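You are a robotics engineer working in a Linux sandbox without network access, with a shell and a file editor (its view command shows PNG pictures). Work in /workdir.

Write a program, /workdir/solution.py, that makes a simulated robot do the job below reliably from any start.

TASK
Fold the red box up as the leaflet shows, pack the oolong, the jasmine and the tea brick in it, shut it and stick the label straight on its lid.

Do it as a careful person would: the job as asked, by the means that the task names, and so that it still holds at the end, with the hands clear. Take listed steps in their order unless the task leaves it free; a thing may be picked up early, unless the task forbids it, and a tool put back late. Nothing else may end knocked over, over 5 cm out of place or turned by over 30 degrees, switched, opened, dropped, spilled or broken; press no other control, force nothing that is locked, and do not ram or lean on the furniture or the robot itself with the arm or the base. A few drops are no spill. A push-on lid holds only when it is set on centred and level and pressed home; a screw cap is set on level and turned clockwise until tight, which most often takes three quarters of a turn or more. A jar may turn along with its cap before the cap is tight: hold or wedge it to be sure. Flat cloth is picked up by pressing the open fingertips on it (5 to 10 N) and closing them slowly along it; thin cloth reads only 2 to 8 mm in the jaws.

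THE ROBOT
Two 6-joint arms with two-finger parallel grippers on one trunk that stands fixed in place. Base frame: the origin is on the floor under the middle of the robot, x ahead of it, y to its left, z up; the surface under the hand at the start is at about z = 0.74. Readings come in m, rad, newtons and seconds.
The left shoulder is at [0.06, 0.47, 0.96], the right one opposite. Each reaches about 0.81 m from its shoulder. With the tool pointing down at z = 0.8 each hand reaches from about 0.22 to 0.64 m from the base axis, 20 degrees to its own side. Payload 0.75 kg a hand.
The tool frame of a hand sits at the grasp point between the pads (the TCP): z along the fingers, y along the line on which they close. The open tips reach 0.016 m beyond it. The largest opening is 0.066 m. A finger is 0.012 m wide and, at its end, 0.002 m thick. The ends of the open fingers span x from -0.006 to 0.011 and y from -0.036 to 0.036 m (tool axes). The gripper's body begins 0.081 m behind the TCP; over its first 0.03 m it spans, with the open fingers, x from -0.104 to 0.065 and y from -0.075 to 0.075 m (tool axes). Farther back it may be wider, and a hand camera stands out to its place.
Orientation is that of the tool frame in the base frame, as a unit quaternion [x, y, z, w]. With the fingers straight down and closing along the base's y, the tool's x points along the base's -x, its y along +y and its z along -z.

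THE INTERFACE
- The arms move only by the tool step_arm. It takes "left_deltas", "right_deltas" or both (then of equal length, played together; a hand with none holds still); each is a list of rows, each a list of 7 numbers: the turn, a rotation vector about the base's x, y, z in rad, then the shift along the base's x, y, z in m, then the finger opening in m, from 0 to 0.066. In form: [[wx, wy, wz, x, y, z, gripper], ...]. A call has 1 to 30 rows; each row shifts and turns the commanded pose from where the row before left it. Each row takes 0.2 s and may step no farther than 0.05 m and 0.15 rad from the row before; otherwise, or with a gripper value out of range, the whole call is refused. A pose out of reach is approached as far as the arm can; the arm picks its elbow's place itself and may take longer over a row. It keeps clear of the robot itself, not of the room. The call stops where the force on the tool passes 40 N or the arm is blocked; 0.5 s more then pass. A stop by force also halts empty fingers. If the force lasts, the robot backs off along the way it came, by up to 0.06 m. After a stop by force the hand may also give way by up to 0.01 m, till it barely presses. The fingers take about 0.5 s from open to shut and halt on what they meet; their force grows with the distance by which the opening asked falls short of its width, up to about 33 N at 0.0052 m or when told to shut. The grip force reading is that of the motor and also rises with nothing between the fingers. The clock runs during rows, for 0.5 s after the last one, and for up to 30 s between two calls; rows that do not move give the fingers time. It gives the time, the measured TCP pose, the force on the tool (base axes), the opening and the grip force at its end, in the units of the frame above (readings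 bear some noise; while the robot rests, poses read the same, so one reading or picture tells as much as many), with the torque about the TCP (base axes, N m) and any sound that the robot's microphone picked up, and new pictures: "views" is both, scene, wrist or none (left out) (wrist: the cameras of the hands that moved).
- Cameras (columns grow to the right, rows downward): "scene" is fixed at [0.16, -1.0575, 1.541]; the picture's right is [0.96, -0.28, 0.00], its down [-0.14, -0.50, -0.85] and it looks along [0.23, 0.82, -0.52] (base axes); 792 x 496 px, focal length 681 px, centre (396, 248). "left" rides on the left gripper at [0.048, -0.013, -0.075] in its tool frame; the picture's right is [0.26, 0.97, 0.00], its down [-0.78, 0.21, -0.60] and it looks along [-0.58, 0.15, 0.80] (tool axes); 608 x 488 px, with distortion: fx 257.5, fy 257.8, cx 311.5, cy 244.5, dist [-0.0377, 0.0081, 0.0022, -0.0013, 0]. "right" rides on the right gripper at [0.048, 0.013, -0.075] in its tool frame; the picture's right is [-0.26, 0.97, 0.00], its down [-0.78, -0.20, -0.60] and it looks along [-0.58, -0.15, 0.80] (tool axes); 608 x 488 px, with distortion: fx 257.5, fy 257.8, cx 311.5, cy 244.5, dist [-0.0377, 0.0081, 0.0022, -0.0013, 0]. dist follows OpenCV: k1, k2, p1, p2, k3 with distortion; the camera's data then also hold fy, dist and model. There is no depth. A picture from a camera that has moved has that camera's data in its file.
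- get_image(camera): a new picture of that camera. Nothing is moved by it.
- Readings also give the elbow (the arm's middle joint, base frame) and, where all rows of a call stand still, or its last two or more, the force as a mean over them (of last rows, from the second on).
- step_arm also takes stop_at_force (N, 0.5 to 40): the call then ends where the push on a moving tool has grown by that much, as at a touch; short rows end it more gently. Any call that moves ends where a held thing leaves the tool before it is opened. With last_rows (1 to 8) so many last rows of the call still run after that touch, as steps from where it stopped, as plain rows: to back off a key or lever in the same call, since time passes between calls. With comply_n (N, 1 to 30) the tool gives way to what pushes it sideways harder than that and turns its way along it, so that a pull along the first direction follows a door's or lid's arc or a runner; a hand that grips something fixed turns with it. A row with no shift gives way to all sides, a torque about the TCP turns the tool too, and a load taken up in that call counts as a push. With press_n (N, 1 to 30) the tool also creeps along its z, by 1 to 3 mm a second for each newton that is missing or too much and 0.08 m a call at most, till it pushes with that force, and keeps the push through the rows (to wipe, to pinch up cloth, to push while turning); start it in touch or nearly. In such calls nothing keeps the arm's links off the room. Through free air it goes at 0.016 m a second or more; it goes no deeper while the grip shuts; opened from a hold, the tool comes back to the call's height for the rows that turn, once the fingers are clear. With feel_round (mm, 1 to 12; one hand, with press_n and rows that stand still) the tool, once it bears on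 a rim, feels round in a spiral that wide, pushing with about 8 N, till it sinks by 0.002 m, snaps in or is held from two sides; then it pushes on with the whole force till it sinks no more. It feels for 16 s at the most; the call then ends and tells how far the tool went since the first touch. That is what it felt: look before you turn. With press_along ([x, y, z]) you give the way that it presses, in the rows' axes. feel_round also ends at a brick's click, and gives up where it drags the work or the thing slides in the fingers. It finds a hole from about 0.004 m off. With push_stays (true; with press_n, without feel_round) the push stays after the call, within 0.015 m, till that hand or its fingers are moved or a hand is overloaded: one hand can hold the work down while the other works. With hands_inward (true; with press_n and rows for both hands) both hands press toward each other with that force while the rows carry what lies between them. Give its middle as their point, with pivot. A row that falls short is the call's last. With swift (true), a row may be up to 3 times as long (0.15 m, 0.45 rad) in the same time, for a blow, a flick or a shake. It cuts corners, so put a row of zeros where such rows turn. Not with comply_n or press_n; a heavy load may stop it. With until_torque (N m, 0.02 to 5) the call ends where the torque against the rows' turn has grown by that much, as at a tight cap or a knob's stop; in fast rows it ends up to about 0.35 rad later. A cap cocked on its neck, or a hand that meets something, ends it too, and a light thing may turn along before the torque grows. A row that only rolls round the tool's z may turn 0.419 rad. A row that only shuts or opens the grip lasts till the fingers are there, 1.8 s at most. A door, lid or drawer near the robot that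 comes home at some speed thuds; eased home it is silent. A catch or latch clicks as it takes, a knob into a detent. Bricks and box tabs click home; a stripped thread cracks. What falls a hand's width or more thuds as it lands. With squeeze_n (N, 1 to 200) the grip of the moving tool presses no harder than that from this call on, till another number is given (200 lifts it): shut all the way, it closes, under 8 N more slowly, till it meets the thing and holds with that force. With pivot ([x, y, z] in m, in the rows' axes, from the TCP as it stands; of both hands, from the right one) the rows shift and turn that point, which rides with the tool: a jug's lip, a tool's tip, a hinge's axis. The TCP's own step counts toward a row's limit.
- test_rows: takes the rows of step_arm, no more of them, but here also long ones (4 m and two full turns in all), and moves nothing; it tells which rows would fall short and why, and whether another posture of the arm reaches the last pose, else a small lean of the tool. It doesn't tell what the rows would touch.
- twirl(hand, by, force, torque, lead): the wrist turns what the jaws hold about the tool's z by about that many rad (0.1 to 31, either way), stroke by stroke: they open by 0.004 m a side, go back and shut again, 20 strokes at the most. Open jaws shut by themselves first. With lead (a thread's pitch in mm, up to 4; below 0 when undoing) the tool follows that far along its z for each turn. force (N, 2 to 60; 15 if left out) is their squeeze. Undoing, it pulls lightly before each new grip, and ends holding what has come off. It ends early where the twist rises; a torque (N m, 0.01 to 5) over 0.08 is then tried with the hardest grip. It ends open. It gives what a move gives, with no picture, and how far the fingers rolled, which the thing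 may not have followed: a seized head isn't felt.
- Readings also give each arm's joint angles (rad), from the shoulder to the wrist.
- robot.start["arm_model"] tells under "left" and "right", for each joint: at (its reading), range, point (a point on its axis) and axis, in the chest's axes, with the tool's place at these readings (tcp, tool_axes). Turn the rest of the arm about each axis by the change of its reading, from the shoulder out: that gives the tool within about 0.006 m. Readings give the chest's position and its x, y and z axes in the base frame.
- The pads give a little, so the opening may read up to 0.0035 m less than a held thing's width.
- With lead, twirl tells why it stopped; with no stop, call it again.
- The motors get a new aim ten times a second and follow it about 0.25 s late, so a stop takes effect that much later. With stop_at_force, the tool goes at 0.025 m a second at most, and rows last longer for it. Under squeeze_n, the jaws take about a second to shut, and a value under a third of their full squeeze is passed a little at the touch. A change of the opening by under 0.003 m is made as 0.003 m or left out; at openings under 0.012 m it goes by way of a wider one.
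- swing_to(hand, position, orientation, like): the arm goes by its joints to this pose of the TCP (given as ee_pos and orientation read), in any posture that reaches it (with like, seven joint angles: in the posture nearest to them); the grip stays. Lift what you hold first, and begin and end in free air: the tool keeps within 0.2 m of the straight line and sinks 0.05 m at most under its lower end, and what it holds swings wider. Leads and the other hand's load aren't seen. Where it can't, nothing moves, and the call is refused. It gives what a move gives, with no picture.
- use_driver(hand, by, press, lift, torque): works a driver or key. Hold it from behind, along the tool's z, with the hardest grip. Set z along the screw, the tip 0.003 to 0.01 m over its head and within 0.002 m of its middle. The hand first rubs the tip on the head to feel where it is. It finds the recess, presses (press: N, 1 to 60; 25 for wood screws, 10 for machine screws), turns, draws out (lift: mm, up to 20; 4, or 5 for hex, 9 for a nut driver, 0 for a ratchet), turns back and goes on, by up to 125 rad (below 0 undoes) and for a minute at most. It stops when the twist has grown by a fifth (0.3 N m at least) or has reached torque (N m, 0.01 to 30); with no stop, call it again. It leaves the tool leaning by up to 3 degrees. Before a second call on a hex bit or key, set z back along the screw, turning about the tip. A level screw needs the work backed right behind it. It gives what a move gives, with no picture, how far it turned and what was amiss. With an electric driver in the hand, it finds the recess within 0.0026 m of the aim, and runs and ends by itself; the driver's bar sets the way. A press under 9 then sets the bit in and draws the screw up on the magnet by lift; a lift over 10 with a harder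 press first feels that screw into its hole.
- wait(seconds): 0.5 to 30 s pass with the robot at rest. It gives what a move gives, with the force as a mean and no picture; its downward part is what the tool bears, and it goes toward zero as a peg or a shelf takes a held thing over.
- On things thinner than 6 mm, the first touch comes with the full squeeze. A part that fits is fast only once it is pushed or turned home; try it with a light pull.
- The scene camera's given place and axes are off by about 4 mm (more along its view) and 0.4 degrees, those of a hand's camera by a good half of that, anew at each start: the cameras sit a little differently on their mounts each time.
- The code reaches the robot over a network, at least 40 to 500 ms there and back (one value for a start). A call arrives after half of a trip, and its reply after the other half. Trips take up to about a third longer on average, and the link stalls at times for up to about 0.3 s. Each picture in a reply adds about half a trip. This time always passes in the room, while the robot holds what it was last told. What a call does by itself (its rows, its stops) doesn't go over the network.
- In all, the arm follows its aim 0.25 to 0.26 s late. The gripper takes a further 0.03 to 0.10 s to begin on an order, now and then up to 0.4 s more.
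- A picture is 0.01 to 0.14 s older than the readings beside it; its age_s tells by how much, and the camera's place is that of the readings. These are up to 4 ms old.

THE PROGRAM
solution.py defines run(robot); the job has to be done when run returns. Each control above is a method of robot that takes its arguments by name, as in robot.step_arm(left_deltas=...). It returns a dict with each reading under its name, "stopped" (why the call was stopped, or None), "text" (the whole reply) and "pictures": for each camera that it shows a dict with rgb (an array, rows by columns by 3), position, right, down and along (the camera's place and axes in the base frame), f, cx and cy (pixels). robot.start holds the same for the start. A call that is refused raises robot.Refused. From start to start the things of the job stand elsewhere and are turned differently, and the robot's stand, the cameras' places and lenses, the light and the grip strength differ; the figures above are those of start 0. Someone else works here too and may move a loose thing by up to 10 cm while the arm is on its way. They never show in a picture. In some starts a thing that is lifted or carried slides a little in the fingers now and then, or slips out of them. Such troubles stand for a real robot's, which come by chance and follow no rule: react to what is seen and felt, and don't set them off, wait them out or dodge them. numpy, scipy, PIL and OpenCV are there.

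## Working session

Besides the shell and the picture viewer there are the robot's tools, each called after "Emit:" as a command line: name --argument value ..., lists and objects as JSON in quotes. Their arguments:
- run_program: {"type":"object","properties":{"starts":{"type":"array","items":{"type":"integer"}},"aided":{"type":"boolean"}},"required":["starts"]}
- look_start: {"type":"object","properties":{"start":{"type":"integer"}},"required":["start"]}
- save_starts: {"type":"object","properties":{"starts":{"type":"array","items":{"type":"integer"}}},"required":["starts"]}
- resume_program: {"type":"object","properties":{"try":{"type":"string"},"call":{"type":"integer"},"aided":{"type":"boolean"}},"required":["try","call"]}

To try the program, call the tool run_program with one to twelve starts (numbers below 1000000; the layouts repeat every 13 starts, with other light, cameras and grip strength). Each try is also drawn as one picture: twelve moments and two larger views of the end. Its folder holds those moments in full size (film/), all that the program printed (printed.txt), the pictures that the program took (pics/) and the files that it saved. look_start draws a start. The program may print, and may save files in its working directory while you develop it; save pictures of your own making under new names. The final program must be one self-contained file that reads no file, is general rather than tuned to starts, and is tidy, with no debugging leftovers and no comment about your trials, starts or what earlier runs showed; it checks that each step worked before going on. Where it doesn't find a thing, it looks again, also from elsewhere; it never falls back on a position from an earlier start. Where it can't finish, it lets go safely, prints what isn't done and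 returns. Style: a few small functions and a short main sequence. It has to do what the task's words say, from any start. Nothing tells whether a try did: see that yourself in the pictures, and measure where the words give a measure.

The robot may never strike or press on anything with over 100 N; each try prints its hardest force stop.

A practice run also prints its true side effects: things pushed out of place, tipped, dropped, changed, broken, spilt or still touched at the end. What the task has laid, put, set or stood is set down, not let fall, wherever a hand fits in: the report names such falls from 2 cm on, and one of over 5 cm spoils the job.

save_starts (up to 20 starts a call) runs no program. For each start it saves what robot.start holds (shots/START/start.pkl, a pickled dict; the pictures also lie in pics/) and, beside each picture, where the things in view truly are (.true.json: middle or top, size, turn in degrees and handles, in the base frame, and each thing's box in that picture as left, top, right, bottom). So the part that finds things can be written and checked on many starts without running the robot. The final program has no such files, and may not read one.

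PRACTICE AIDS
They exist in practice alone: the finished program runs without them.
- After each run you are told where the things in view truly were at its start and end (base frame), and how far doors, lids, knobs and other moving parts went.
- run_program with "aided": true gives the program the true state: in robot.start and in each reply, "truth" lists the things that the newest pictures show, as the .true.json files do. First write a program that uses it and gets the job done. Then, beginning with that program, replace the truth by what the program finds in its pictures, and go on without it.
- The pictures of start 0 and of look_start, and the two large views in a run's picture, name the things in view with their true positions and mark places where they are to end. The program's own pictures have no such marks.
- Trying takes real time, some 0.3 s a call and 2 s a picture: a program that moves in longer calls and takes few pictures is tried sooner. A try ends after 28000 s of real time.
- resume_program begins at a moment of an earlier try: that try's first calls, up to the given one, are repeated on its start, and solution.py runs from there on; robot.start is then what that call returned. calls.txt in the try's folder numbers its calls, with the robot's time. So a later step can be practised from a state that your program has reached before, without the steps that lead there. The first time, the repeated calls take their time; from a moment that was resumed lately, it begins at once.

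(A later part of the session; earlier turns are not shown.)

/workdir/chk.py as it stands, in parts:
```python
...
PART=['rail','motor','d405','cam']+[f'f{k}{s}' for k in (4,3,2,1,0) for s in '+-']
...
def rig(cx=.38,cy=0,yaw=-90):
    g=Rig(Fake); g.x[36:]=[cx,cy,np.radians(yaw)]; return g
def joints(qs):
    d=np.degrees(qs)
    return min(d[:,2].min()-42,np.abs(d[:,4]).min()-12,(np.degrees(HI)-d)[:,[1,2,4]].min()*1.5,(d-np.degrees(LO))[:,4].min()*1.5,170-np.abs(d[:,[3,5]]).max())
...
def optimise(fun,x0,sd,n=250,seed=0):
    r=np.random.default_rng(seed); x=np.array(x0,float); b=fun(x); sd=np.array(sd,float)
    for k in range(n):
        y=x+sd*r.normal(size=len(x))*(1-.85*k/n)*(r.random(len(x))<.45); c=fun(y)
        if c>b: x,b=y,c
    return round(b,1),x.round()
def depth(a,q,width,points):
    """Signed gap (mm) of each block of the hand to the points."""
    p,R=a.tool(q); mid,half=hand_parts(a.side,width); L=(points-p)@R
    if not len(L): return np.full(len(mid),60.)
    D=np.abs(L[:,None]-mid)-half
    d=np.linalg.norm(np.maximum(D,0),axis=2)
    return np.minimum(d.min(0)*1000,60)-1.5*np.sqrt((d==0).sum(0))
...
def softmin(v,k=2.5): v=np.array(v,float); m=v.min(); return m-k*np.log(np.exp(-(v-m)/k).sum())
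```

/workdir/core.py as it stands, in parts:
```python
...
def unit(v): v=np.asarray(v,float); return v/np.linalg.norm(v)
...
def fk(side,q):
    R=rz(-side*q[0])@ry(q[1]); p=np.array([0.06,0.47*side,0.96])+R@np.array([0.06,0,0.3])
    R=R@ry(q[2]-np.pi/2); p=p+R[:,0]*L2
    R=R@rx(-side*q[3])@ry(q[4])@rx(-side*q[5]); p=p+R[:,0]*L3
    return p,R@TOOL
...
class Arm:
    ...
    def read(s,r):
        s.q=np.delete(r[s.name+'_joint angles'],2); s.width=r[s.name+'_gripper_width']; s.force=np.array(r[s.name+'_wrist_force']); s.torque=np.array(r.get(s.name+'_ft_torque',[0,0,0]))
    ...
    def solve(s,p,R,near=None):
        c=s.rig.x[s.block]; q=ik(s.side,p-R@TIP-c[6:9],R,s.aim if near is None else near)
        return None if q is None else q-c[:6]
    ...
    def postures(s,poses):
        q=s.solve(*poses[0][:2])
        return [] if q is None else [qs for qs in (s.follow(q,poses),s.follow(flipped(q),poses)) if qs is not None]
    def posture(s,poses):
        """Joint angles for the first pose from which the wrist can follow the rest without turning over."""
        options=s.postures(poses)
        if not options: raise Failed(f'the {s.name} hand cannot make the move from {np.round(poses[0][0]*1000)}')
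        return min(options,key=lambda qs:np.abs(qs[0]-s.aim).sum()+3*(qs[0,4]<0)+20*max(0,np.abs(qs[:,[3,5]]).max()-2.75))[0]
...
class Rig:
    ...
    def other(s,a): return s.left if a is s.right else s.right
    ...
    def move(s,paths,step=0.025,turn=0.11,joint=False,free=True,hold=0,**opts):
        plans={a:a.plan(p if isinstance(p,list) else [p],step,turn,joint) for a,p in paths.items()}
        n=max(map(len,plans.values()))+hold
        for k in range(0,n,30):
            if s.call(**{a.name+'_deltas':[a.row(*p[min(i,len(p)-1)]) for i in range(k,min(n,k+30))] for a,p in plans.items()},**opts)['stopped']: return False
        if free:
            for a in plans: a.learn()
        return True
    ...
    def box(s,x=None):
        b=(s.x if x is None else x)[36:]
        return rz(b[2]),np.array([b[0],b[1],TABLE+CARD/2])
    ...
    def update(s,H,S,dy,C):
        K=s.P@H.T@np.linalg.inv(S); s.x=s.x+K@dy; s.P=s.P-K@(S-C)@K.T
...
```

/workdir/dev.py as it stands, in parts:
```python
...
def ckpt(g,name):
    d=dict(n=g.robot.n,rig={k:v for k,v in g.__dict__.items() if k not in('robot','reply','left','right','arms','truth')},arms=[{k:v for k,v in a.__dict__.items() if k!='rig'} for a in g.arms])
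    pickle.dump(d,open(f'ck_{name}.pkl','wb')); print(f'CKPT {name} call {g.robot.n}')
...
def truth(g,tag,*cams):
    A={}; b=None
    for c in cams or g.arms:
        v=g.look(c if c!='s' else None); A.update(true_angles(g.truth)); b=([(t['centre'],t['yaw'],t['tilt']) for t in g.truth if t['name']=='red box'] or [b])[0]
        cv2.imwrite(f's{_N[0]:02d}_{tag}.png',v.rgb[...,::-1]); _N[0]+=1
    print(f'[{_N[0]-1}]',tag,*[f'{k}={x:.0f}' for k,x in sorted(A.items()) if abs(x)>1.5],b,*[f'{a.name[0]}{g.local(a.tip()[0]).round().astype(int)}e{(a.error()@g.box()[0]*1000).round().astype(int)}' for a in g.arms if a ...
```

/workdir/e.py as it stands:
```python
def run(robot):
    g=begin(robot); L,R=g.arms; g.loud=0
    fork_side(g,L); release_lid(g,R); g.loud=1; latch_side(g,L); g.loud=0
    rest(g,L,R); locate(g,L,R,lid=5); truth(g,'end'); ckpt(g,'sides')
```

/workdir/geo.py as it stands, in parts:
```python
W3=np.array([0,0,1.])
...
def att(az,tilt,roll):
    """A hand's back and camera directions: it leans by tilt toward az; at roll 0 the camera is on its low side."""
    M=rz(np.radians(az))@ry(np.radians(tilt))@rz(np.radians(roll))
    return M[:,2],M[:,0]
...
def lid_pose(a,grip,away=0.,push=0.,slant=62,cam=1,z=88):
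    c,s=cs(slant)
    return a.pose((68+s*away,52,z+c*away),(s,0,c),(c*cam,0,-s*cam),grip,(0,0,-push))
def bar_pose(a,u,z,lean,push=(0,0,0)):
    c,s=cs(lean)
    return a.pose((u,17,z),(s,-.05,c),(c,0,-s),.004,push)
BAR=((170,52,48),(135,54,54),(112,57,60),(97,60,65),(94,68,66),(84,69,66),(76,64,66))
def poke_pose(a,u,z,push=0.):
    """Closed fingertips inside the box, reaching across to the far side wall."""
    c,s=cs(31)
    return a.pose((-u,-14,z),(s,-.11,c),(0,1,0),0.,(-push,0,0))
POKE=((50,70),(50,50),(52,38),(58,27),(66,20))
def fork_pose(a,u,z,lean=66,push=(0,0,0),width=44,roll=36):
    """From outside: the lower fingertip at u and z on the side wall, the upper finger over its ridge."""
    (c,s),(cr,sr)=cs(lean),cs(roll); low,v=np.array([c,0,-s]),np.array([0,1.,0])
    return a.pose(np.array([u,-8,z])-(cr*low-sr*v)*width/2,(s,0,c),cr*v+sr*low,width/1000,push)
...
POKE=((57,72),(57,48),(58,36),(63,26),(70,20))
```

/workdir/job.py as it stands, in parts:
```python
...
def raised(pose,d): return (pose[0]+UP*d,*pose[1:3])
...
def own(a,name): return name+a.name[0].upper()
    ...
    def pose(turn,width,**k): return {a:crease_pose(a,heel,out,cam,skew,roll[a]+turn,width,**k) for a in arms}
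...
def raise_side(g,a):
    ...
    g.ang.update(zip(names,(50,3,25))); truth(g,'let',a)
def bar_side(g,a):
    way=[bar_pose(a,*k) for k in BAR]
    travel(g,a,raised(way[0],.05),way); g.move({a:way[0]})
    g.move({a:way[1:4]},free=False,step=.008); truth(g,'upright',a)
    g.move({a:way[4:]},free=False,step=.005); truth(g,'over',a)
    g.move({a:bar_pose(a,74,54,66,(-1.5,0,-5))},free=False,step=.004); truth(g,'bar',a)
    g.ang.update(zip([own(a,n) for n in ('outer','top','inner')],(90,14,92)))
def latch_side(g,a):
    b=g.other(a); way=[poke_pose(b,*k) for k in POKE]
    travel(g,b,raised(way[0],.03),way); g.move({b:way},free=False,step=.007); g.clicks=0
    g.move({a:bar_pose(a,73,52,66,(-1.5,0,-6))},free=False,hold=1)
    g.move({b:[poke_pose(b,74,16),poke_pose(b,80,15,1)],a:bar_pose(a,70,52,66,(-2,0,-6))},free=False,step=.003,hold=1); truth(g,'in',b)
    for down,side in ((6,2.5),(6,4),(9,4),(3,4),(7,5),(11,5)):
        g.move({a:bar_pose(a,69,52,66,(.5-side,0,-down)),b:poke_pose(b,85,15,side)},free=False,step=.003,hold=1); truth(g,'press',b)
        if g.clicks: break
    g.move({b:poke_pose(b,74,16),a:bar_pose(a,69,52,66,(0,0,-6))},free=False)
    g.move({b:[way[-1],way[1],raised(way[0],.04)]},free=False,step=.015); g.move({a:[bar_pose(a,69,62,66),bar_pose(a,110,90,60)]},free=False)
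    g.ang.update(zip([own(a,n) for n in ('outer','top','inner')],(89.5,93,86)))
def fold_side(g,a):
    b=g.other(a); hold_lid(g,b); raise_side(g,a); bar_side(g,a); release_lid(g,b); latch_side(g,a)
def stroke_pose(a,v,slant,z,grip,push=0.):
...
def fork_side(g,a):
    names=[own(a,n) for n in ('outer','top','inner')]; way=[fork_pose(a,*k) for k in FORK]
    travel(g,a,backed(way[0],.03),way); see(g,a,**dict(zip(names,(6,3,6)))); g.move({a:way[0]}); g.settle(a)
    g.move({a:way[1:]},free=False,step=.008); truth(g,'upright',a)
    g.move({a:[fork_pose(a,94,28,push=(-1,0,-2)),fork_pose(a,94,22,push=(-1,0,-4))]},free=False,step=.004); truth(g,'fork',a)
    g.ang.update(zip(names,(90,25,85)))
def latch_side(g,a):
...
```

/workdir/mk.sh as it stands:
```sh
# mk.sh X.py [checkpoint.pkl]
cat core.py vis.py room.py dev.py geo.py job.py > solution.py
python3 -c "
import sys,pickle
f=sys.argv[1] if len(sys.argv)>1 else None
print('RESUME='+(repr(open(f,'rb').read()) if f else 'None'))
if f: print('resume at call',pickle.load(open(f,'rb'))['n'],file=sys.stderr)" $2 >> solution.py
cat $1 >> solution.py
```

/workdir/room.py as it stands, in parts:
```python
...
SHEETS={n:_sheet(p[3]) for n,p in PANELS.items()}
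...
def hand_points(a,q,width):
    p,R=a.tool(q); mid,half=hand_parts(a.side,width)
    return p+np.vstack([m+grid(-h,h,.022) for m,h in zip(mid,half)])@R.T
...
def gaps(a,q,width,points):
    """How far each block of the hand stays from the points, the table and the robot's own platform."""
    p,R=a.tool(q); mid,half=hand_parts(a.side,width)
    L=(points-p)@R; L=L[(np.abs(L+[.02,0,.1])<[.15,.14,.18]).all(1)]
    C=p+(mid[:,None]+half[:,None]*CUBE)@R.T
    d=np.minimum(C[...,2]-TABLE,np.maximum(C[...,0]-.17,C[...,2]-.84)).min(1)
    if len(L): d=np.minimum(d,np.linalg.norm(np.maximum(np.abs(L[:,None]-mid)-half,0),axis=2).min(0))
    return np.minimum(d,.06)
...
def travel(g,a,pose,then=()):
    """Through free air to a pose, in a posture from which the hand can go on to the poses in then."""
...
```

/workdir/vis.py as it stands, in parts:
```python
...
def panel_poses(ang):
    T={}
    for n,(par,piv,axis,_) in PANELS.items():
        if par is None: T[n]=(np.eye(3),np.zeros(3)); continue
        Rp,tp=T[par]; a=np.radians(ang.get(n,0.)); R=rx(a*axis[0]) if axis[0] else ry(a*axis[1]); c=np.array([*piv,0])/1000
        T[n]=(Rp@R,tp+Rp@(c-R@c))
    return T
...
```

Emit:
resume_program --try "046_start7" --call 353 --aided true

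```text
start 7: the program ran to its end; ended at 757 s after 40 calls; force stops 0; side effects: none; picture: runs/047_start7/film.png
truly, at the start (base frame, m): red box middle [0.358, -0.025, 0.741], turned -88.0 degrees; oolong middle [0.382, 0.275, 0.758], turned -54.0 degrees; red box inside top [0.362, -0.025, 0.743], turned -88.0 degrees; jasmine middle [0.301, 0.354, 0.758], turned 36.0 degrees; tea brick middle [0.54, 0.345, 0.751], turned 130.0 degrees; label middle [0.579, -0.317, 0.815], turned -82.0 degrees; red box front wall middle [0.281, -0.029, 0.741], turned to 0.0 degrees (shut 90.0, open 0.0); red box right outer wall middle [0.363, -0.144, 0.741], turned to -0.0 degrees (shut 90.0, open 0.0); red box right front ear middle [0.287, -0.141, 0.741], turned to -0.0 degrees (shut 90.0, open 0.0); red box back wall middle [0.435, -0.022, 0.741], turned to -0.0 degrees (shut 90.0, open 0.0); red box right wall top middle [0.364, -0.173, 0.741], turned to -0.0 degrees (shut 90.0, open 0.0); red box right back ear middle [0.438, -0.134, 0.741], turned to 0.0 degrees (shut 90.0, open 0.0); red box right inner wall middle [0.365, -0.201, 0.741], turned to 0.0 degrees (shut 90.0, open 0.0); red box left outer wall middle [0.353, 0.094, 0.741], turned to -0.0 degrees (shut 90.0, open 0.0); red box left front ear middle [0.278, 0.084, 0.741], turned to -0.0 degrees (shut 90.0, open 0.0); red box lid middle [0.51, -0.019, 0.741], turned to -0.0 degrees (shut 90.0, open 0.0)
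truly, at the end (base frame, m): red box middle [0.378, 0.013, 0.741], turned -87.0 degrees; oolong middle [0.406, 0.418, 0.758], turned -53.0 degrees; red box inside top [0.382, 0.013, 0.743], turned -87.0 degrees; jasmine middle [0.301, 0.354, 0.758], turned 36.0 degrees; tea brick middle [0.54, 0.345, 0.751], turned 130.0 degrees; label middle [0.579, -0.317, 0.815], turned -82.0 degrees; red box right lid wing middle [0.438, -0.084, 0.843], turned to -1.1 degrees (shut 90.0, open 0.0); red box right wall top middle [0.383, -0.077, 0.792], turned to 92.8 degrees (shut 90.0, open 0.0); red box left wall top middle [0.371, 0.137, 0.785], turned to 38.3 degrees (shut 90.0, open 0.0); red box left lid wing middle [0.426, 0.116, 0.843], turned to -0.9 degrees (shut 90.0, open 0.0); red box left inner wall middle [0.372, 0.113, 0.796], turned to 72.4 degrees (shut 90.0, open 0.0); red box right outer wall middle [0.383, -0.081, 0.767], turned to 89.4 degrees (shut 90.0, open 0.0); red box right inner wall middle [0.383, -0.073, 0.767], turned to 86.4 degrees (shut 90.0, open 0.0); red box left outer wall middle [0.372, 0.122, 0.762], turned to 52.2 degrees (shut 90.0, open 0.0); red box left front ear middle [0.343, 0.102, 0.766], turned to 87.9 degrees (shut 90.0, open 0.0); red box right back ear middle [0.413, -0.075, 0.766], turned to 89.4 degrees (shut 90.0, open 0.0)
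truly, parts that move: red box front wall turns from 90 (shut) to 0 (open) degrees: 0 at the start, 0 to 88.8 on the way, 88.8 at the end; red box right outer wall turns from 90 (shut) to 0 (open) degrees: -0 at the start, -0 to 89.5 on the way, 89.4 at the end; red box right front ear turns from 90 (shut) to 0 (open) degrees: -0 at the start, -0 to 89.4 on the way, 89.4 at the end; red box back wall turns from 90 (shut) to 0 (open) degrees: -0 at the start, -0 to 90.5 on the way, 89.2 at the end; red box right wall top turns from 90 (shut) to 0 (open) degrees: -0 at the start, -0 to 93.2 on the way, 92.8 at the end; red box right back ear turns from 90 (shut) to 0 (open) degrees: 0 at the start, 0 to 89.4 on the way, 89.4 at the end; red box right inner wall turns from 90 (shut) to 0 (open) degrees: 0 at the start, 0 to 86.4 on the way, 86.4 at the end; red box left outer wall turns from 90 (shut) to 0 (open) degrees: -0 at the start, -0 to 90.5 on the way, 52.2 at the end
.3 -3.5  3.4] T[ 29.2 -29.8   0. ] w0.0 g19.3 p[-82.4 -10.   16.6] e[2.6 4.  1.6] r[-0.1  0.  -0.5]
[5] press back=90 bearL=90 fearL=90 front=89 innerL=119 outerL=90 topL=61 wingL=-4 ([0.376, 0.028, 0.748], -89.0, 4) l[-88   7  37]e[-1  2  1] r[-82 -10  17]e[3 4 2]
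    376 l F[-10.3   6.7  18.1] T[ 35.   -1.8 -36. ] w47.7 g13.3 p[-88.6   5.8  36.2] e[-1.8  0.9 -0.1] r[ 3.   1.2 -2. ] r F[23.4 -3.   1.5] T[  6.2 -37.    4. ] w0.0 g20.0 p[-82.9 -10.8  15.9] e[2.1 3.2 0.9] r[-0.5  0.2 -0.8]
[6] press back=90 bearL=90 fearL=90 front=89 innerL=118 outerL=90 topL=62 topR=93 wingL=-4 ([0.375, 0.029, 0.746], -90.0, 3) l[-89   6  36]e[-2  1  0] r[-83 -11  16]e[2 3 1]
    378 l F[-16.6   1.1  -0.5] T[ 19.5  90.1 -42. ] w46.9 g10.4 p[-88.3   5.2  37.3] e[-1.6  0.3  1.1] r[ 2.8  1.1 -2.1] r F[25.3 -3.6  3.2] T[ 10.1 -24.9   2. ] w0.0 g19.2 p[-83.5 -12.   15.9] e[1.5 2.  0.9] r[-0.5  0.2 -0.7]
[7] press back=90 bearL=90 fearL=90 front=89 innerL=117 outerL=90 topL=62 wingL=-4 ([0.379, 0.03, 0.742], -87.0, 0) l[-88   5  37]e[-2  0  1] r[-84 -12  16]e[1 2 1]
    380 l F[-15.5   3.7  17.4] T[ 46.8  39.3 -33. ] w46.8 g9.8 p[-88.6   4.9  37.1] e[-1.8 -0.1  0.8] r[ 2.8  1.1 -2. ] r F[25.4 -2.4 -0.9] T[  7.3 -49.    4. ] w0.0 g19.3 p[-83.5 -10.9  16.1] e[1.5 3.1 1.1] r[-0.4  0.3 -0.6]
[8] press back=90 bearL=90 fearL=90 front=89 innerL=117 outerL=90 topL=62 wingL=-4 ([0.379, 0.03, 0.742], -87.0, 0) l[-89   5  37]e[-2  0  1] r[-84 -11  16]e[1 3 1]
    382 l F[-15.6   1.3  23.3] T[ 55.2 -27.7 -12. ] w47.7 g13.2 p[-89.    3.7  36. ] e[-2.3 -1.2 -0.3] r[ 3.   1.6 -2.5] r F[21.8 -1.  -2.3] T[ -1.7 -50.    4. ] w0.0 g19.7 p[-84.2 -12.8  14.9] e[ 0.8  1.2 -0.1] r[-0.8  0.4 -0.7]
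[9] press back=90 bearL=90 fearL=90 front=89 innerL=112 outerL=90 topL=68 topR=93 wingL=-4 ([0.377, 0.031, 0.741], -87.0, 0) l[-89   4  36]e[-2 -1  0] r[-84 -13  15]e[1 1 0]
    384 l F[0.8 2.2 1. ] T[ 9.9 23.1  4. ] w44.2 g0.5 p[-88.    7.8  41.1] e[-0.2  2.8  4.9] r[ 1.6  0.4 -0.8] r F[-8.8  4.5 -4.9] T[-3.  5. -9.] w0.0 g19.5 p[-72.5 -10.9  16.1] e[1.5 3.1 0.1] r[ 0.6 -0.2  0.4]
    385 r F[-0.5  0.5 -6.9] T[ 6.9 21.  -8. ] w0.0 g18.8 p[-55.8 -12.6 111.8] e[ 1.2  1.4 -0.2] r[ 0.2 -0.  -0.1]
    386 l F[ 3.9  5.3 -6.2] T[ 6.9 18.  22. ] w43.9 g0.0 p[-142.8    6.5   73.4] e[-0.   1.5  2.1] r[ 0.3 -0.3 -0. ]
   locate 0.84 [(153, 1.3), (187, 1.0)] lid=1/nan [ 0.7  1.  17.1]
[11] end bearR=89 fearL=88 innerL=72 innerR=86 outerL=52 outerR=89 topL=38 topR=93 ([0.378, 0.013, 0.741], -87.0, 0)
CKPT sides call 393
```

```bash
cd /workdir; cut -c1-250 runs/047_start7/printed.txt | head -22
```

```text
   see [(22, 1.5)] outerL=50/47 topL=3/0 innerL=25/29 [ -0.9   4.9 -23.3]
[0] upright bearL=90 fearL=90 innerL=40 outerL=90 outerR=89 topL=8 topR=93 ([0.376, 0.026, 0.742], -89.0, 1) l[-90   7  56]e[-2  2  2] r[70 50 89]e[ 3 -3  0]
[1] fork bearL=90 fearL=90 innerL=99 outerL=90 outerR=89 topL=15 topR=93 ([0.377, 0.025, 0.741], -90.0, 0) l[-86   9  43]e[1 4 5] r[70 50 88]e[ 3 -2  0]
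    367 r F[11.4 -6.2  2.2] T[-18.9 -15.1   6. ] w0.0 g18.5 p[-56.8 -14.3 104.4] e[ 0.2 -0.3  2.4] r[0.3 0.2 0.2]
    368 r F[19.  -9.2  6.1] T[ 9.9 21.1 -7. ] w0.0 g18.6 p[-68.4 -10.3  22.9] e[1.6 3.7 2.9] r[ 0.4 -0.1  0.1]
[2] in back=90 bearL=90 fearL=90 front=89 innerL=133 outerL=90 topL=29 topR=93 ([0.378, 0.024, 0.745], -89.0, 2) l[-85   8  41]e[2 3 2] r[-68 -10  23]e[2 4 3]
    370 l F[-4.7 -1.7 12.3] T[ 22.    6.1 -20. ] w45.9 g7.3 p[-87.1   7.8  38.2] e[-0.4  2.9  1.9] r[ 2.5  0.4 -1.2] r F[17.5 -5.2  6.9] T[ -7.8 -31.   10. ] w0.0 g19.0 p[-78.3  -8.3  19.4] e[1.7 5.7 4.4] r[ 0.3  0.1 -0.4]
[3] press back=90 bearL=90 fearL=90 front=89 innerL=123 outerL=90 topL=53 topR=93 wingL=-4 ([0.377, 0.026, 0.749], -89.0, 5) l[-87   8  38]e[0 3 2] r[-78  -8  19]e[2 6 4]
    372 l F[-9.6  2.6 14.5] T[ 39.   -3.8 -25. ] w46.6 g9.2 p[-87.6   8.   37.2] e[-0.8  3.1  0.9] r[ 2.9  0.7 -1.3] r F[28.6 -8.1  8. ] T[ 13.    8.1 -11. ] w0.0 g19.2 p[-81.5  -9.8  15.7] e[3.5 4.2 0.7] r[ 0.  -0.2 -0.5]
[4] press back=90 bearL=90 fearL=90 front=89 innerL=120 outerL=90 topL=60 wingL=-5 ([0.377, 0.027, 0.749], -90.0, 5) l[-88   8  37]e[-1  3  1] r[-81 -10  16]e[4 4 1]
    374 l F[-16.9   2.   14.8] T[ 28.6  68.2 -35. ] w46.7 g9.7 p[-87.9   6.8  37.3] e[-1.2  1.9  1.1] r[ 2.8  0.8 -1.5] r F[27.3 -3.5  3.4] T[ 29.2 -29.8   0. ] w0.0 g19.3 p[-82.4 -10.   16.6] e[2.6 4.  1.6] r[-0.1  0.  -0.5]
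[5] press back=90 bearL=90 fearL=90 front=89 innerL=119 outerL=90 topL=61 wingL=-4 ([0.376, 0.028, 0.748], -89.0, 4) l[-88   7  37]e[-1  2  1] r[-82 -10  17]e[3 4 2]
    376 l F[-10.3   6.7  18.1] T[ 35.   -1.8 -36. ] w47.7 g13.3 p[-88.6   5.8  36.2] e[-1.8  0.9 -0.1] r[ 3.   1.2 -2. ] r F[23.4 -3.   1.5] T[  6.2 -37.    4. ] w0.0 g20.0 p[-82.9 -10.8  15.9] e[2.1 3.2 0.9] r[-0.5  0.2 -0.8]
[6] press back=90 bearL=90 fearL=90 front=89 innerL=118 outerL=90 topL=62 topR=93 wingL=-4 ([0.375, 0.029, 0.746], -90.0, 3) l[-89   6  36]e[-2  1  0] r[-83 -11  16]e[2 3 1]
    378 l F[-16.6   1.1  -0.5] T[ 19.5  90.1 -42. ] w46.9 g10.4 p[-88.3   5.2  37.3] e[-1.6  0.3  1.1] r[ 2.8  1.1 -2.1] r F[25.3 -3.6  3.2] T[ 10.1 -24.9   2. ] w0.0 g19.2 p[-83.5 -12.   15.9] e[1.5 2.  0.9] r[-0.5  0.2 -0.7]
[7] press back=90 bearL=90 fearL=90 front=89 innerL=117 outerL=90 topL=62 wingL=-4 ([0.379, 0.03, 0.742], -87.0, 0) l[-88   5  37]e[-2  0  1] r[-84 -12  16]e[1 2 1]
    380 l F[-15.5   3.7  17.4] T[ 46.8  39.3 -33. ] w46.8 g9.8 p[-88.6   4.9  37.1] e[-1.8 -0.1  0.8] r[ 2.8  1.1 -2. ] r F[25.4 -2.4 -0.9] T[  7.3 -49.    4. ] w0.0 g19.3 p[-83.5 -10.9  16.1] e[1.5 3.1 1.1] r[-0.4  0.3 -0.6]
[8] press back=90 bearL=90 fearL=90 front=89 innerL=117 outerL=90 topL=62 wingL=-4 ([0.379, 0.03, 0.742], -87.0, 0) l[-89   5  37]e[-2  0  1] r[-84 -11  16]e[1 3 1]
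    382 l F[-15.6   1.3  23.3] T[ 55.2 -27.7 -12. ] w47.7 g13.2 p[-89.    3.7  36. ] e[-2.3 -1.2 -0.3] r[ 3.   1.6 -2.5] r F[21.8 -1.  -2.3] T[ -1.7 -50.    4. ] w0.0 g19.7 p[-84.2 -12.8  14.9] e[ 0.8  1.2 -0.1] r[-0.8  0.4 -0.7]
[9] press back=90 bearL=90 fearL=90 front=89 innerL=112 outerL=90 topL=68 topR=93 wingL=-4 ([0.377, 0.031, 0.741], -87.0, 0) l[-89   4  36]e[-2 -1  0] r[-84 -13  15]e[1 1 0]
    384 l F[0.8 2.2 1. ] T[ 9.9 23.1  4. ] w44.2 g0.5 p[-88.    7.8  41.1] e[-0.2  2.8  4.9] r[ 1.6  0.4 -0.8] r F[-8.8  4.5 -4.9] T[-3.  5. -9.] w0.0 g19.5 p[-72.5 -10.9  16.1] e[1.5 3.1 0.1] r[ 0.6 -0.2  0.4]
    385 r F[-0.5  0.5 -6.9] T[ 6.9 21.  -8. ] w0.0 g18.8 p[-55.8 -12.6 111.8] e[ 1.2  1.4 -0.2] r[ 0.2 -0.  -0.1]
```

```bash
cd /workdir
python3 - <<'E'
s=open('/workdir/job.py').read()
i=s.rindex('def latch_side')
s=s[:i]+'''def latch_side(g,a):
    b=g.other(a); way=[poke_pose(b,*k) for k in POKE]
    travel(g,b,raised(way[0],.03),way); g.move({b:way},free=False,step=.007); g.clicks=0; truth(g,'in',b); ckpt(g,'in')
    for down,side in ((7,1),(10,1),(10,2.5),(13,1),(13,3)):
        g.move({a:fork_pose(a,94,21,push=(-side,0,-4)),b:poke_pose(b,80,24,side)},free=False,step=.004); truth(g,'near',b)
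        g.move({a:fork_pose(a,93,18,push=(-side,0,-down)),b:poke_pose(b,83,11,side)},free=False,step=.002,hold=1); truth(g,'press',b)
        if g.clicks: break
        g.move({b:[poke_pose(b,76,13),poke_pose(b,74,24)],a:fork_pose(a,94,20,push=(0,0,-down))},free=False,step=.004)
    g.move({b:poke_pose(b,74,16),a:fork_pose(a,95,20,push=(0,0,-4))},free=False)
    g.move({b:[way[-1],way[1],raised(way[0],.04)]},free=False,step=.015); g.move({a:[fork_pose(a,99,30),fork_pose(a,150,55)]},free=False)
    g.ang.update(zip([own(a,n) for n in ('outer','top','inner')],(89.5,93,86)))
'''
open('/workdir/job.py','w').write(s)
E
sh mk.sh e.py runs/046_start7/ck_raisedL.pkl
```

```text
resume at call 353
```

Emit:
resume_program --try "046_start7" --call 353 --aided true

```text
start 7: the program ran to its end; ended at 753 s after 33 calls; force stops 0; side effects: none; picture: runs/048_start7/film.png
truly, at the start (base frame, m): red box middle [0.358, -0.025, 0.741], turned -88.0 degrees; oolong middle [0.382, 0.275, 0.758], turned -54.0 degrees; red box inside top [0.362, -0.025, 0.743], turned -88.0 degrees; jasmine middle [0.301, 0.354, 0.758], turned 36.0 degrees; tea brick middle [0.54, 0.345, 0.751], turned 130.0 degrees; label middle [0.579, -0.317, 0.815], turned -82.0 degrees; red box front wall middle [0.281, -0.029, 0.741], turned to 0.0 degrees (shut 90.0, open 0.0); red box right outer wall middle [0.363, -0.144, 0.741], turned to -0.0 degrees (shut 90.0, open 0.0); red box right front ear middle [0.287, -0.141, 0.741], turned to -0.0 degrees (shut 90.0, open 0.0); red box back wall middle [0.435, -0.022, 0.741], turned to -0.0 degrees (shut 90.0, open 0.0); red box right wall top middle [0.364, -0.173, 0.741], turned to -0.0 degrees (shut 90.0, open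 0.0); red box right back ear middle [0.438, -0.134, 0.741], turned to 0.0 degrees (shut 90.0, open 0.0); red box right inner wall middle [0.365, -0.201, 0.741], turned to 0.0 degrees (shut 90.0, open 0.0); red box left outer wall middle [0.353, 0.094, 0.741], turned to -0.0 degrees (shut 90.0, open 0.0); red box left front ear middle [0.278, 0.084, 0.741], turned to -0.0 degrees (shut 90.0, open 0.0); red box lid middle [0.51, -0.019, 0.741], turned to -0.0 degrees (shut 90.0, open 0.0)
truly, at the end (base frame, m): red box middle [0.378, 0.028, 0.741], turned -89.0 degrees; oolong middle [0.406, 0.418, 0.758], turned -53.0 degrees; red box inside top [0.382, 0.028, 0.743], turned -89.0 degrees; jasmine middle [0.301, 0.354, 0.758], turned 36.0 degrees; tea brick middle [0.54, 0.345, 0.751], turned 130.0 degrees; label middle [0.579, -0.317, 0.815], turned -82.0 degrees; red box left lid wing middle [0.429, 0.129, 0.843], turned to -1.4 degrees (shut 90.0, open 0.0); red box right lid wing middle [0.433, -0.072, 0.843], turned to -1.1 degrees (shut 90.0, open 0.0); red box left wall top middle [0.376, 0.118, 0.792], turned to 93.2 degrees (shut 90.0, open 0.0); red box right wall top middle [0.379, -0.062, 0.792], turned to 92.8 degrees (shut 90.0, open 0.0); red box right outer wall middle [0.38, -0.066, 0.767], turned to 89.4 degrees (shut 90.0, open 0.0); red box left outer wall middle [0.376, 0.121, 0.767], turned to 89.4 degrees (shut 90.0, open 0.0); red box right inner wall middle [0.379, -0.059, 0.767], turned to 86.4 degrees (shut 90.0, open 0.0); red box left inner wall middle [0.376, 0.114, 0.767], turned to 86.0 degrees (shut 90.0, open 0.0); red box right back ear middle [0.409, -0.062, 0.766], turned to 89.4 degrees (shut 90.0, open 0.0); red box tuck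 flap middle [0.432, 0.029, 0.914], turned to -0.0 degrees (shut 90.0, open 0.0)
truly, parts that move: red box front wall turns from 90 (shut) to 0 (open) degrees: 0 at the start, 0 to 89.2 on the way, 89.2 at the end; red box right outer wall turns from 90 (shut) to 0 (open) degrees: -0 at the start, -0 to 89.4 on the way, 89.4 at the end; red box right front ear turns from 90 (shut) to 0 (open) degrees: -0 at the start, -0 to 89.4 on the way, 89.4 at the end; red box back wall turns from 90 (shut) to 0 (open) degrees: -0 at the start, -0 to 90.1 on the way, 89.8 at the end; red box right wall top turns from 90 (shut) to 0 (open) degrees: -0 at the start, -0 to 93.1 on the way, 92.8 at the end; red box right back ear turns from 90 (shut) to 0 (open) degrees: 0 at the start, 0 to 89.4 on the way, 89.4 at the end; red box right inner wall turns from 90 (shut) to 0 (open) degrees: 0 at the start, 0 to 86.4 on the way, 86.4 at the end; red box left outer wall turns from 90 (shut) to 0 (open) degrees: -0 at the start, -0 to 90.6 on the way, 89.4 at the end
 2 2]
CKPT in call 367
    368 l F[-7.1 -1.5 11.3] T[ 13.9   9.1 -23. ] w45.7 g6.6 p[-86.9   6.9  39.2] e[-0.1  2.   2. ] r[ 2.1  0.6 -1.4] r F[23.9 -9.7  4.4] T[19.   7.1 -4. ] w0.0 g19.5 p[-73.8 -11.7  18.4] e[ 6.2  2.3 -5.6] r[-0.3 -1.  -0.1]
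[3] near back=90 bearL=90 fearL=90 front=89 innerL=128 outerL=91 topL=42 topR=93 wingL=-2 ([0.374, 0.026, 0.745], -90.0, 2) l[-87   7  39]e[0 2 2] r[-74 -12  18]e[ 6  2 -6]
    370 l F[-7.4 -1.3 16.2] T[ 33.1 -12.8 -26. ] w46.6 g9.7 p[-88.    7.   35.9] e[-2.2  2.1  1.7] r[ 3.1  1.4 -1.9] r F[19.2 -7.2  6.8] T[-10.8 -32.1  14. ] w0.0 g19.1 p[-81.2 -10.8  13.4] e[1.8 3.2 2.4] r[ 0.1 -0.2 -0.1]
[4] press back=90 bearL=90 fearL=90 front=89 innerL=106 outerL=90 topL=74 topR=93 wingL=-4 ([0.375, 0.027, 0.747], -90.0, 4) l[-88   7  36]e[-2  2  2] r[-81 -11  13]e[2 3 2]
    372 l F[2.7 7.7 2.1] T[ 16.2 -25.9 -16. ] w45.3 g4.8 p[-89.6   6.1  36.7] e[-2.9  1.2  0.4] r[ 2.2  1.6 -1.3] r F[-12.9   7.8  -6.3] T[ 10.9  20.1 -12. ] w0.0 g19.9 p[-71.4 -15.   19.4] e[ 2.6 -1.  -4.6] r[-0.2 -0.5  0.4]
    373 l F[-5.1 -1.1  0.9] T[  7.8  40.  -11. ] w44.9 g2.0 p[-86.8   4.4  39.2] e[ 0.  -0.6  2. ] r[ 1.1  0.9 -1.1] r F[17.7 -8.6  4.2] T[10.9 14.1 -7. ] w0.0 g19.3 p[-79.3 -16.3  23.8] e[ 0.7 -2.3 -0.2] r[-0.1 -0.2  0.1]
[5] near back=90 bearL=90 fearL=90 front=89 innerL=108 outerL=90 topL=72 topR=93 ([0.379, 0.026, 0.742], -89.0, 0) l[-87   4  39]e[ 0 -1  2] r[-79 -16  24]e[ 1 -2  0]
    375 l F[-7.  -3.3 21.6] T[ 37.1 -14.8 -11. ] w47.3 g10.2 p[-88.9   3.9  34.2] e[-3.1 -1.  -0.1] r[ 3.4  2.  -2.6] r F[12.3 -3.2  7.4] T[-13.8 -38.1  12. ] w0.0 g18.8 p[-83.4 -13.8  15.7] e[-0.4  0.2  4.7] r[0.1 0.3 0. ]
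SOUND ['heard: click']
[6] press back=90 bearL=89 fearL=89 front=89 innerL=85 outerL=90 topL=95 topR=93 ([0.375, 0.029, 0.742], -92.0, 1) l[-89   4  34]e[-3 -1  0] r[-83 -14  16]e[0 0 5]
    377 l F[ 1.7  3.7 -2. ] T[ 5.8 30.   6. ] w44.3 g0.0 p[-88.3   6.   39.3] e[-0.5  1.   3.1] r[ 1.6  0.7 -1.4] r F[-10.1   6.6  -4.8] T[  1.1 -12.    8. ] w0.0 g20.0 p[-70.5 -14.6   9.6] e[ 3.5 -0.6 -6.4] r[-0.  -0.5  0.3]
    378 r F[ 0.1  0.1 -6.4] T[ 7.9 17.  -6. ] w0.0 g19.2 p[-55.1 -13.2 109.1] e[ 1.9  0.8 -2.9] r[-0.4 -0.4  0.1]
    379 l F[ 2.5  6.4 -7.4] T[ 2.9 21.  17. ] w44.3 g0.0 p[-141.9    5.4   73.5] e[0.9 0.4 2.2] r[ 0.2 -0.2 -0. ]
   locate 0.85 [(225, 0.9), (199, 1.1)] lid=2/nan [ 0.2  0.4 11. ]
[8] end bearL=89 fearL=89 innerL=86 innerR=86 outerL=89 outerR=89 topL=93 topR=93 ([0.378, 0.028, 0.741], -89.0, 0)
CKPT sides call 386
```

```bash
cd /workdir; grep "^\[\|SOUND\|STOP\|CKPT" runs/048_start7/printed.txt | sed 's/back=9. //;s/[bf]ear[LR]=.. //g;s/front=.. //' | cut -c1-150
```

```text
[0] upright innerL=43 innerR=86 outerL=90 topL=10 topR=93 ([0.376, 0.026, 0.742], -89.0, 1) l[-89   8  56]e[-2  3  1] r[70 50 89]e[ 3 -3  0]
[1] fork innerL=91 innerR=86 outerL=90 topL=22 topR=93 ([0.377, 0.025, 0.741], -89.0, 0) l[-86   9  42]e[1 4 4] r[70 50 88]e[ 3 -3  0]
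[2] in innerL=132 outerL=90 topL=29 topR=93 ([0.376, 0.025, 0.742], -89.0, 1) l[-85   7  41]e[2 2 3] r[-68 -12  22]e[2 2 2]
CKPT in call 367
[3] near innerL=128 outerL=91 topL=42 topR=93 wingL=-2 ([0.374, 0.026, 0.745], -90.0, 2) l[-87   7  39]e[0 2 2] r[-74 -12  18]e[ 6  2 -6]
[4] press innerL=106 outerL=90 topL=74 topR=93 wingL=-4 ([0.375, 0.027, 0.747], -90.0, 4) l[-88   7  36]e[-2  2  2] r[-81 -11  13]e[2 3 2]
[5] near innerL=108 outerL=90 topL=72 topR=93 ([0.379, 0.026, 0.742], -89.0, 0) l[-87   4  39]e[ 0 -1  2] r[-79 -16  24]e[ 1 -2  0]
SOUND ['heard: click']
[6] press innerL=85 outerL=90 topL=95 topR=93 ([0.375, 0.029, 0.742], -92.0, 1) l[-89   4  34]e[-3 -1  0] r[-83 -14  16]e[0 0 5]
[8] end innerL=86 innerR=86 outerL=89 outerR=89 topL=93 topR=93 ([0.378, 0.028, 0.741], -89.0, 0)
CKPT sides call 386
```

```bash
cd /workdir
python3 - <<'E'
s=open('/workdir/job.py').read()
import re
# drop superseded pieces
def drop(s,name,first=True):
    i=s.index('def '+name+'(') ; j=s.find('\ndef ',i+1)
    return s[:i]+(s[j+1:] if j>0 else '')
s=drop(s,'bar_side'); s=drop(s,'latch_side')
s=s.replace("raise_side(g,a); bar_side(g,a)","raise_side(g,a); fork_side(g,a)").replace("((7,1),(10,1),(10,2.5),(13,1),(13,3))","((10,1),(10,1),(11,2),(13,1),(13,3))").replace("; ckpt(g,'in')","")
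open('/workdir/job.py','w').write(s)
s=open('/workdir/geo.py').read()
i=s.index('def bar_pose'); j=s.index('def poke_pose'); s=s[:i]+s[j:]
s=s.replace("POKE=((50,70),(50,50),(52,38),(58,27),(66,20))\n","")
s+='''def flap_poses(a,panel,point,angles,leans,ang={},clear=5.5):
    """Closed fingertips that push a flap round by its printed face; the hand's attitude goes through leans."""
    out=[]; leans=np.array(leans,float)
    for t in angles:
        R,o=panel_poses({'back':90,**ang,panel:t})[panel]
        lean=[np.interp(t,np.linspace(0,146,len(leans)),k) for k in leans.T]
        out.append(a.pose(R@[*point,-clear]+o*1000+W3*1.3,*att(*lean),0.,R[:,2]))
    return out
'''
open('/workdir/geo.py','w').write(s)
E
cat > t.py <<'E'
exec(open('chk.py').read())
import sys
BOX=dict(front=89,back=90,fearL=89,fearR=89,bearL=89,bearR=89,outerL=90,outerR=90,topL=90,topR=90,innerL=90,innerR=90)
def path(g,a,poses,angs,skip,extra={},show=False,graze=None):
    o=a.postures(poses)
    if not o: return -60-5*sum(a.solve(*p[:2]) is None for p in poses)
    qs=max(o,key=joints); m=[joints(qs)]; q=qs[0]; Rb,tb=g.box()
    for p,ang in zip(poses,angs):
        q=min(qs,key=lambda k:np.abs(fk(a.side,k)[1]-p[1]).sum()+np.linalg.norm(fk(a.side,k)[0]-p[0])*3) if show else a.solve(*p[:2],q)
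        T=panel_poses(ang); rows=[]
        obs={n:(SHEETS[n]@R[:,:2].T+t)@Rb.T+tb for n,(R,t) in T.items() if n[:4] not in('base','fear','bear','inne')}; obs.update(extra)
        for n,P in obs.items():
            d=depth(a,q,p[2] or 0,P)+np.r_[[0]*4,[4]*6,[8]*4]
            if n in skip: d[-4:]=60; d[4:]+=10
            k=d.argmin(); rows.append((d[k],n+'/'+PART[k]))
        d=gaps(a,q,p[2] or 0,np.zeros((0,3)))*1000; d[4:]+=20; rows.append((d.min()-3,'floor/'+PART[d.argmin()]))
        rows.sort(); m.append(softmin([r[0] for r in rows]))
        if show: print('  ',a.name[0],np.degrees(q).round().astype(int),*[f'{n}:{d:.0f}' for d,n in rows[:3]])
    if show: print('   joints',round(m[0]))
    return softmin(m)
TH=(-20,20,60,100,146)
def tuckgrip(a,x): 
    back,_=att(x[0],x[1],0); n=np.array([0,np.cos(np.radians(80)),np.sin(np.radians(80))]); back=unit(back-n*(back@n)*.6)
    return a.pose((x[2],24,156),back,np.cross(back,n)*x[3],0.)
def wingL(x,show=False):
    g=rig(.38,.03); L,R=g.arms; H={'hand':hand_points(R,R.posture([lid_pose(R,0,z=100)]),0)}
    return path(g,L,flap_poses(L,'wingR',(115,166),TH,np.reshape(x,(2,3))),[{**BOX,'wingL':t} for t in TH],['wingL'],H,show)
def tuck(x,show=False):
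    g=rig(.38,.03); L,R=g.arms; H={'hand':hand_points(R,R.posture([lid_pose(R,0,z=100)]),0)}
    return path(g,L,flap_poses(L,'tuck',(25,236),TH,np.reshape(x,(2,3))),[{**BOX,'wingL':85,'tuck':t} for t in TH],['tuck'],H,show)
def wingR(x,show=False):
    g=rig(.38,.03); L,R=g.arms; p=tuckgrip(L,[*x[6:9],SG]); ang={**BOX,'wingL':85,'tuck':80}
    m=path(g,L,[(p[0]-p[1][:,2]*.05,p[1],.05),(*p[:2],.05)],[ang]*2,['tuck'],{},show)
    if m<-55: return m-50
    H={'hand':hand_points(L,L.posture([p]),0)}
    return softmin([m,path(g,R,flap_poses(R,'wingR',(115,166),TH,np.reshape(x[:6],(2,3))),[{**ang,'wingR':t} for t in TH],['wingR'],H,show)])
if __name__=='__main__':
  if sys.argv[1]=='0':
    for f,x0 in ((wingL,[10,55,90,-30,55,90]),(wingL,[10,55,180,-30,55,180]),(tuck,[20,30,60,-50,35,120])):
        r=optimise(f,x0,[15,10,25]*2,n=130); print(f.__name__,r); f(r[1],True)
  else:
    for SG in (1,-1):
        r=optimise(wingR,[10,55,180,-30,55,180,-50,75,45],[15,10,25]*2+[12,6,8],n=130); print('wingR',SG,r); wingR(r[1],True)
E
(timeout 550 python3 t.py 0 > /tmp/a.txt 2>&1 &  timeout 550 python3 t.py 1 > /tmp/b.txt 2>&1; wait); cat /tmp/a.txt /tmp/b.txt
```

```text
wingL (np.float64(24.6), array([  0.,  90.,  24., -56.,  81., 125.]))
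   l [ 16  47 105 -76 -82   4] wingL/f2+:27 lid/f0-:38 floor/cam:46
   l [ 18  42 117 -66 -80 -19] wingL/f2+:29 lid/f0+:41 floor/cam:50
   l [ 28  37 130 -40 -76 -57] wingL/f2+:32 lid/f0+:38 floor/rail:43
   l [ 43  35 134  -9 -73 -91] lid/f0+:36 wingL/f2+:37 floor/d405:47
   l [  57   35  127   26  -64 -133] lid/f0-:28 floor/motor:37 outerL/rail:38
   joints 31
wingL (np.float64(20.3), array([ -6.,  86.,  77., -25.,  74., 191.]))
   l [ 18  43 111 110  76 128] wingL/f2+:25 lid/f0-:38 floor/rail:43
   l [ 19  39 119 114  75 108] wingL/f2+:28 lid/f0+:41 floor/rail:47
   l [ 24  35 126 124  70  72] wingL/f2+:33 lid/f0-:37 floor/d405:51
   l [ 31  32 128 135  63  39] floor/d405:30 lid/f0-:35 wingL/f2+:39
   l [ 36  31 126 145  54   3] lid/f2-:22 tuck/f2-:28 wingL/f2-:30
   joints 25
tuck (np.float64(20.7), array([ -59.,   19.,   40., -105.,   37.,  179.]))
   l [ 49  32  69  -7  61 -19] tuck/f2+:22 lid/f0-:38 floor/rail:57
   l [ 53  28  76 -12  58 -26] tuck/f2-:24 lid/f0-:41 floor/rail:57
   l [ 58  26  83 -23  54 -41] tuck/f2-:29 lid/f0+:40 floor/rail:57
   l [ 62  29  84 -34  56 -56] lid/f0+:36 tuck/f2-:39 floor/rail:57
   l [ 64  37  78 -41  64 -82] lid/f0+:27 tuck/f2+:37 wingL/f2-:52
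   joints 27
wingR 1 (np.float64(18.5), array([ 29.,  68.,  96., -22.,  77., 186., -61.,  61.,  20.]))
   l [ 68  19 127  54 -49  67] floor/rail:56 wingL/f0+:57 back/rail:60
   l [ 63  26 118  50 -46  67] tuck/f2+:35 wingL/f3+:40 lid/f0-:41
   joints 34
   r [ 24  52  70  69  83 142] wingR/f2-:23 lid/f0-:39 tuck/f0-:55
   r [ 24  45  86  75  75 123] wingR/f2-:28 lid/f0-:37 tuck/f1-:53
   r [ 27  39 103  93  64  88] wingR/f2-:35 lid/f0+:35 tuck/f1-:47
   r [ 34  36 113 117  57  51] lid/f1+:31 floor/d405:36 tuck/f2-:37
   r [ 42  36 116 148  53   9] lid/f2+:20 tuck/f2+:25 floor/d405:29
   joints 22
wingR -1 (np.float64(18.5), array([ 15.,  73.,  91., -21.,  76., 187., -73.,  62.,  25.]))
   l [  74   24  118 -105   57   54] floor/rail:45 back/rail:60 front/rail:60
   l [  68   29  112 -110   53   54] tuck/f2-:37 lid/f0+:41 wingL/f2-:48
   joints 41
   r [ 23  46  87  83  72 138] wingR/f2-:23 lid/f0-:39 tuck/f0-:55
   r [ 24  41  98  90  68 118] wingR/f2-:27 lid/f0-:38 tuck/f0-:54
   r [ 29  37 110 106  61  83] wingR/f2-:34 lid/f0+:36 tuck/f1-:48
   r [ 35  35 115 124  56  48] lid/f1+:32 floor/d405:35 tuck/f2-:36
   r [ 42  36 116 145  51   9] lid/f2+:20 tuck/f2+:24 wingR/f2+:30
   joints 25
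```

```bash
cd /workdir; cat > t2.py <<'E'
exec(open('t.py').read().split("if __name__")[0])
SG=1
for w in ([10,68,80,-35,70,160],[10,68,90,-40,68,130],[5,65,100,-40,65,110]):
    print(w,round(wingL(w),1),round(wingR(w+[-62,62,25]),1))
wingL([10,68,90,-40,68,130],True); wingR([10,68,90,-40,68,130,-62,62,25],True)
for t in ([-55,19,45,-95,37,160],[-30,25,90,-80,37,130],[-40,25,90,-80,37,90]): print(t,round(tuck(t),1))
E
python3 t2.py
```

```text
[10, 68, 80, -35, 70, 160] 16.3 13.6
[10, 68, 90, -40, 68, 130] 20.4 14.1
[5, 65, 100, -40, 65, 110] 19.2 11.8
   l [  17   39   98 -100  -69  -44] wingL/f2+:21 lid/f0+:38 tuck/f1+:55
   l [ 19  33 110 -92 -63 -56] wingL/f2+:25 lid/f0+:38 tuck/f0+:55
   l [ 25  28 124 -69 -54 -77] wingL/f2+:30 lid/f0+:36 tuck/f1+:51
   l [  35   25  130  -40  -47 -100] lid/f0-:34 wingL/f2+:35 tuck/f2+:46
   l [  46   26  128   -5  -42 -128] lid/f0-:26 wingL/f2+:36 tuck/f2+:39
   joints 30
   l [ 68  19 128  55 -50  67] wingL/f0+:54 floor/rail:55 back/rail:60
   l [ 63  26 119  50 -47  67] tuck/f2+:36 wingL/f3+:37 lid/f0-:41
   joints 35
   r [ 25  42  92 -97 -65 -39] wingR/f2-:21 lid/f0-:38 tuck/f1-:55
   r [ 26  36 104 -87 -59 -52] wingR/f2-:25 lid/f0-:38 tuck/f0-:55
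   r [ 33  30 117 -63 -49 -75] wingR/f2-:30 lid/f0-:36 tuck/f1-:47
   r [  43   29  121  -33  -41 -100] tuck/f2-:29 lid/f0+:34 wingR/f2-:35
   r [  53   30  118    5  -36 -133] tuck/f3-:14 lid/f0+:26 wingR/f2-:36
   joints 24
[-55, 19, 45, -95, 37, 160] 20.4
[-30, 25, 90, -80, 37, 130] 15.3
[-40, 25, 90, -80, 37, 90] 16.9
```

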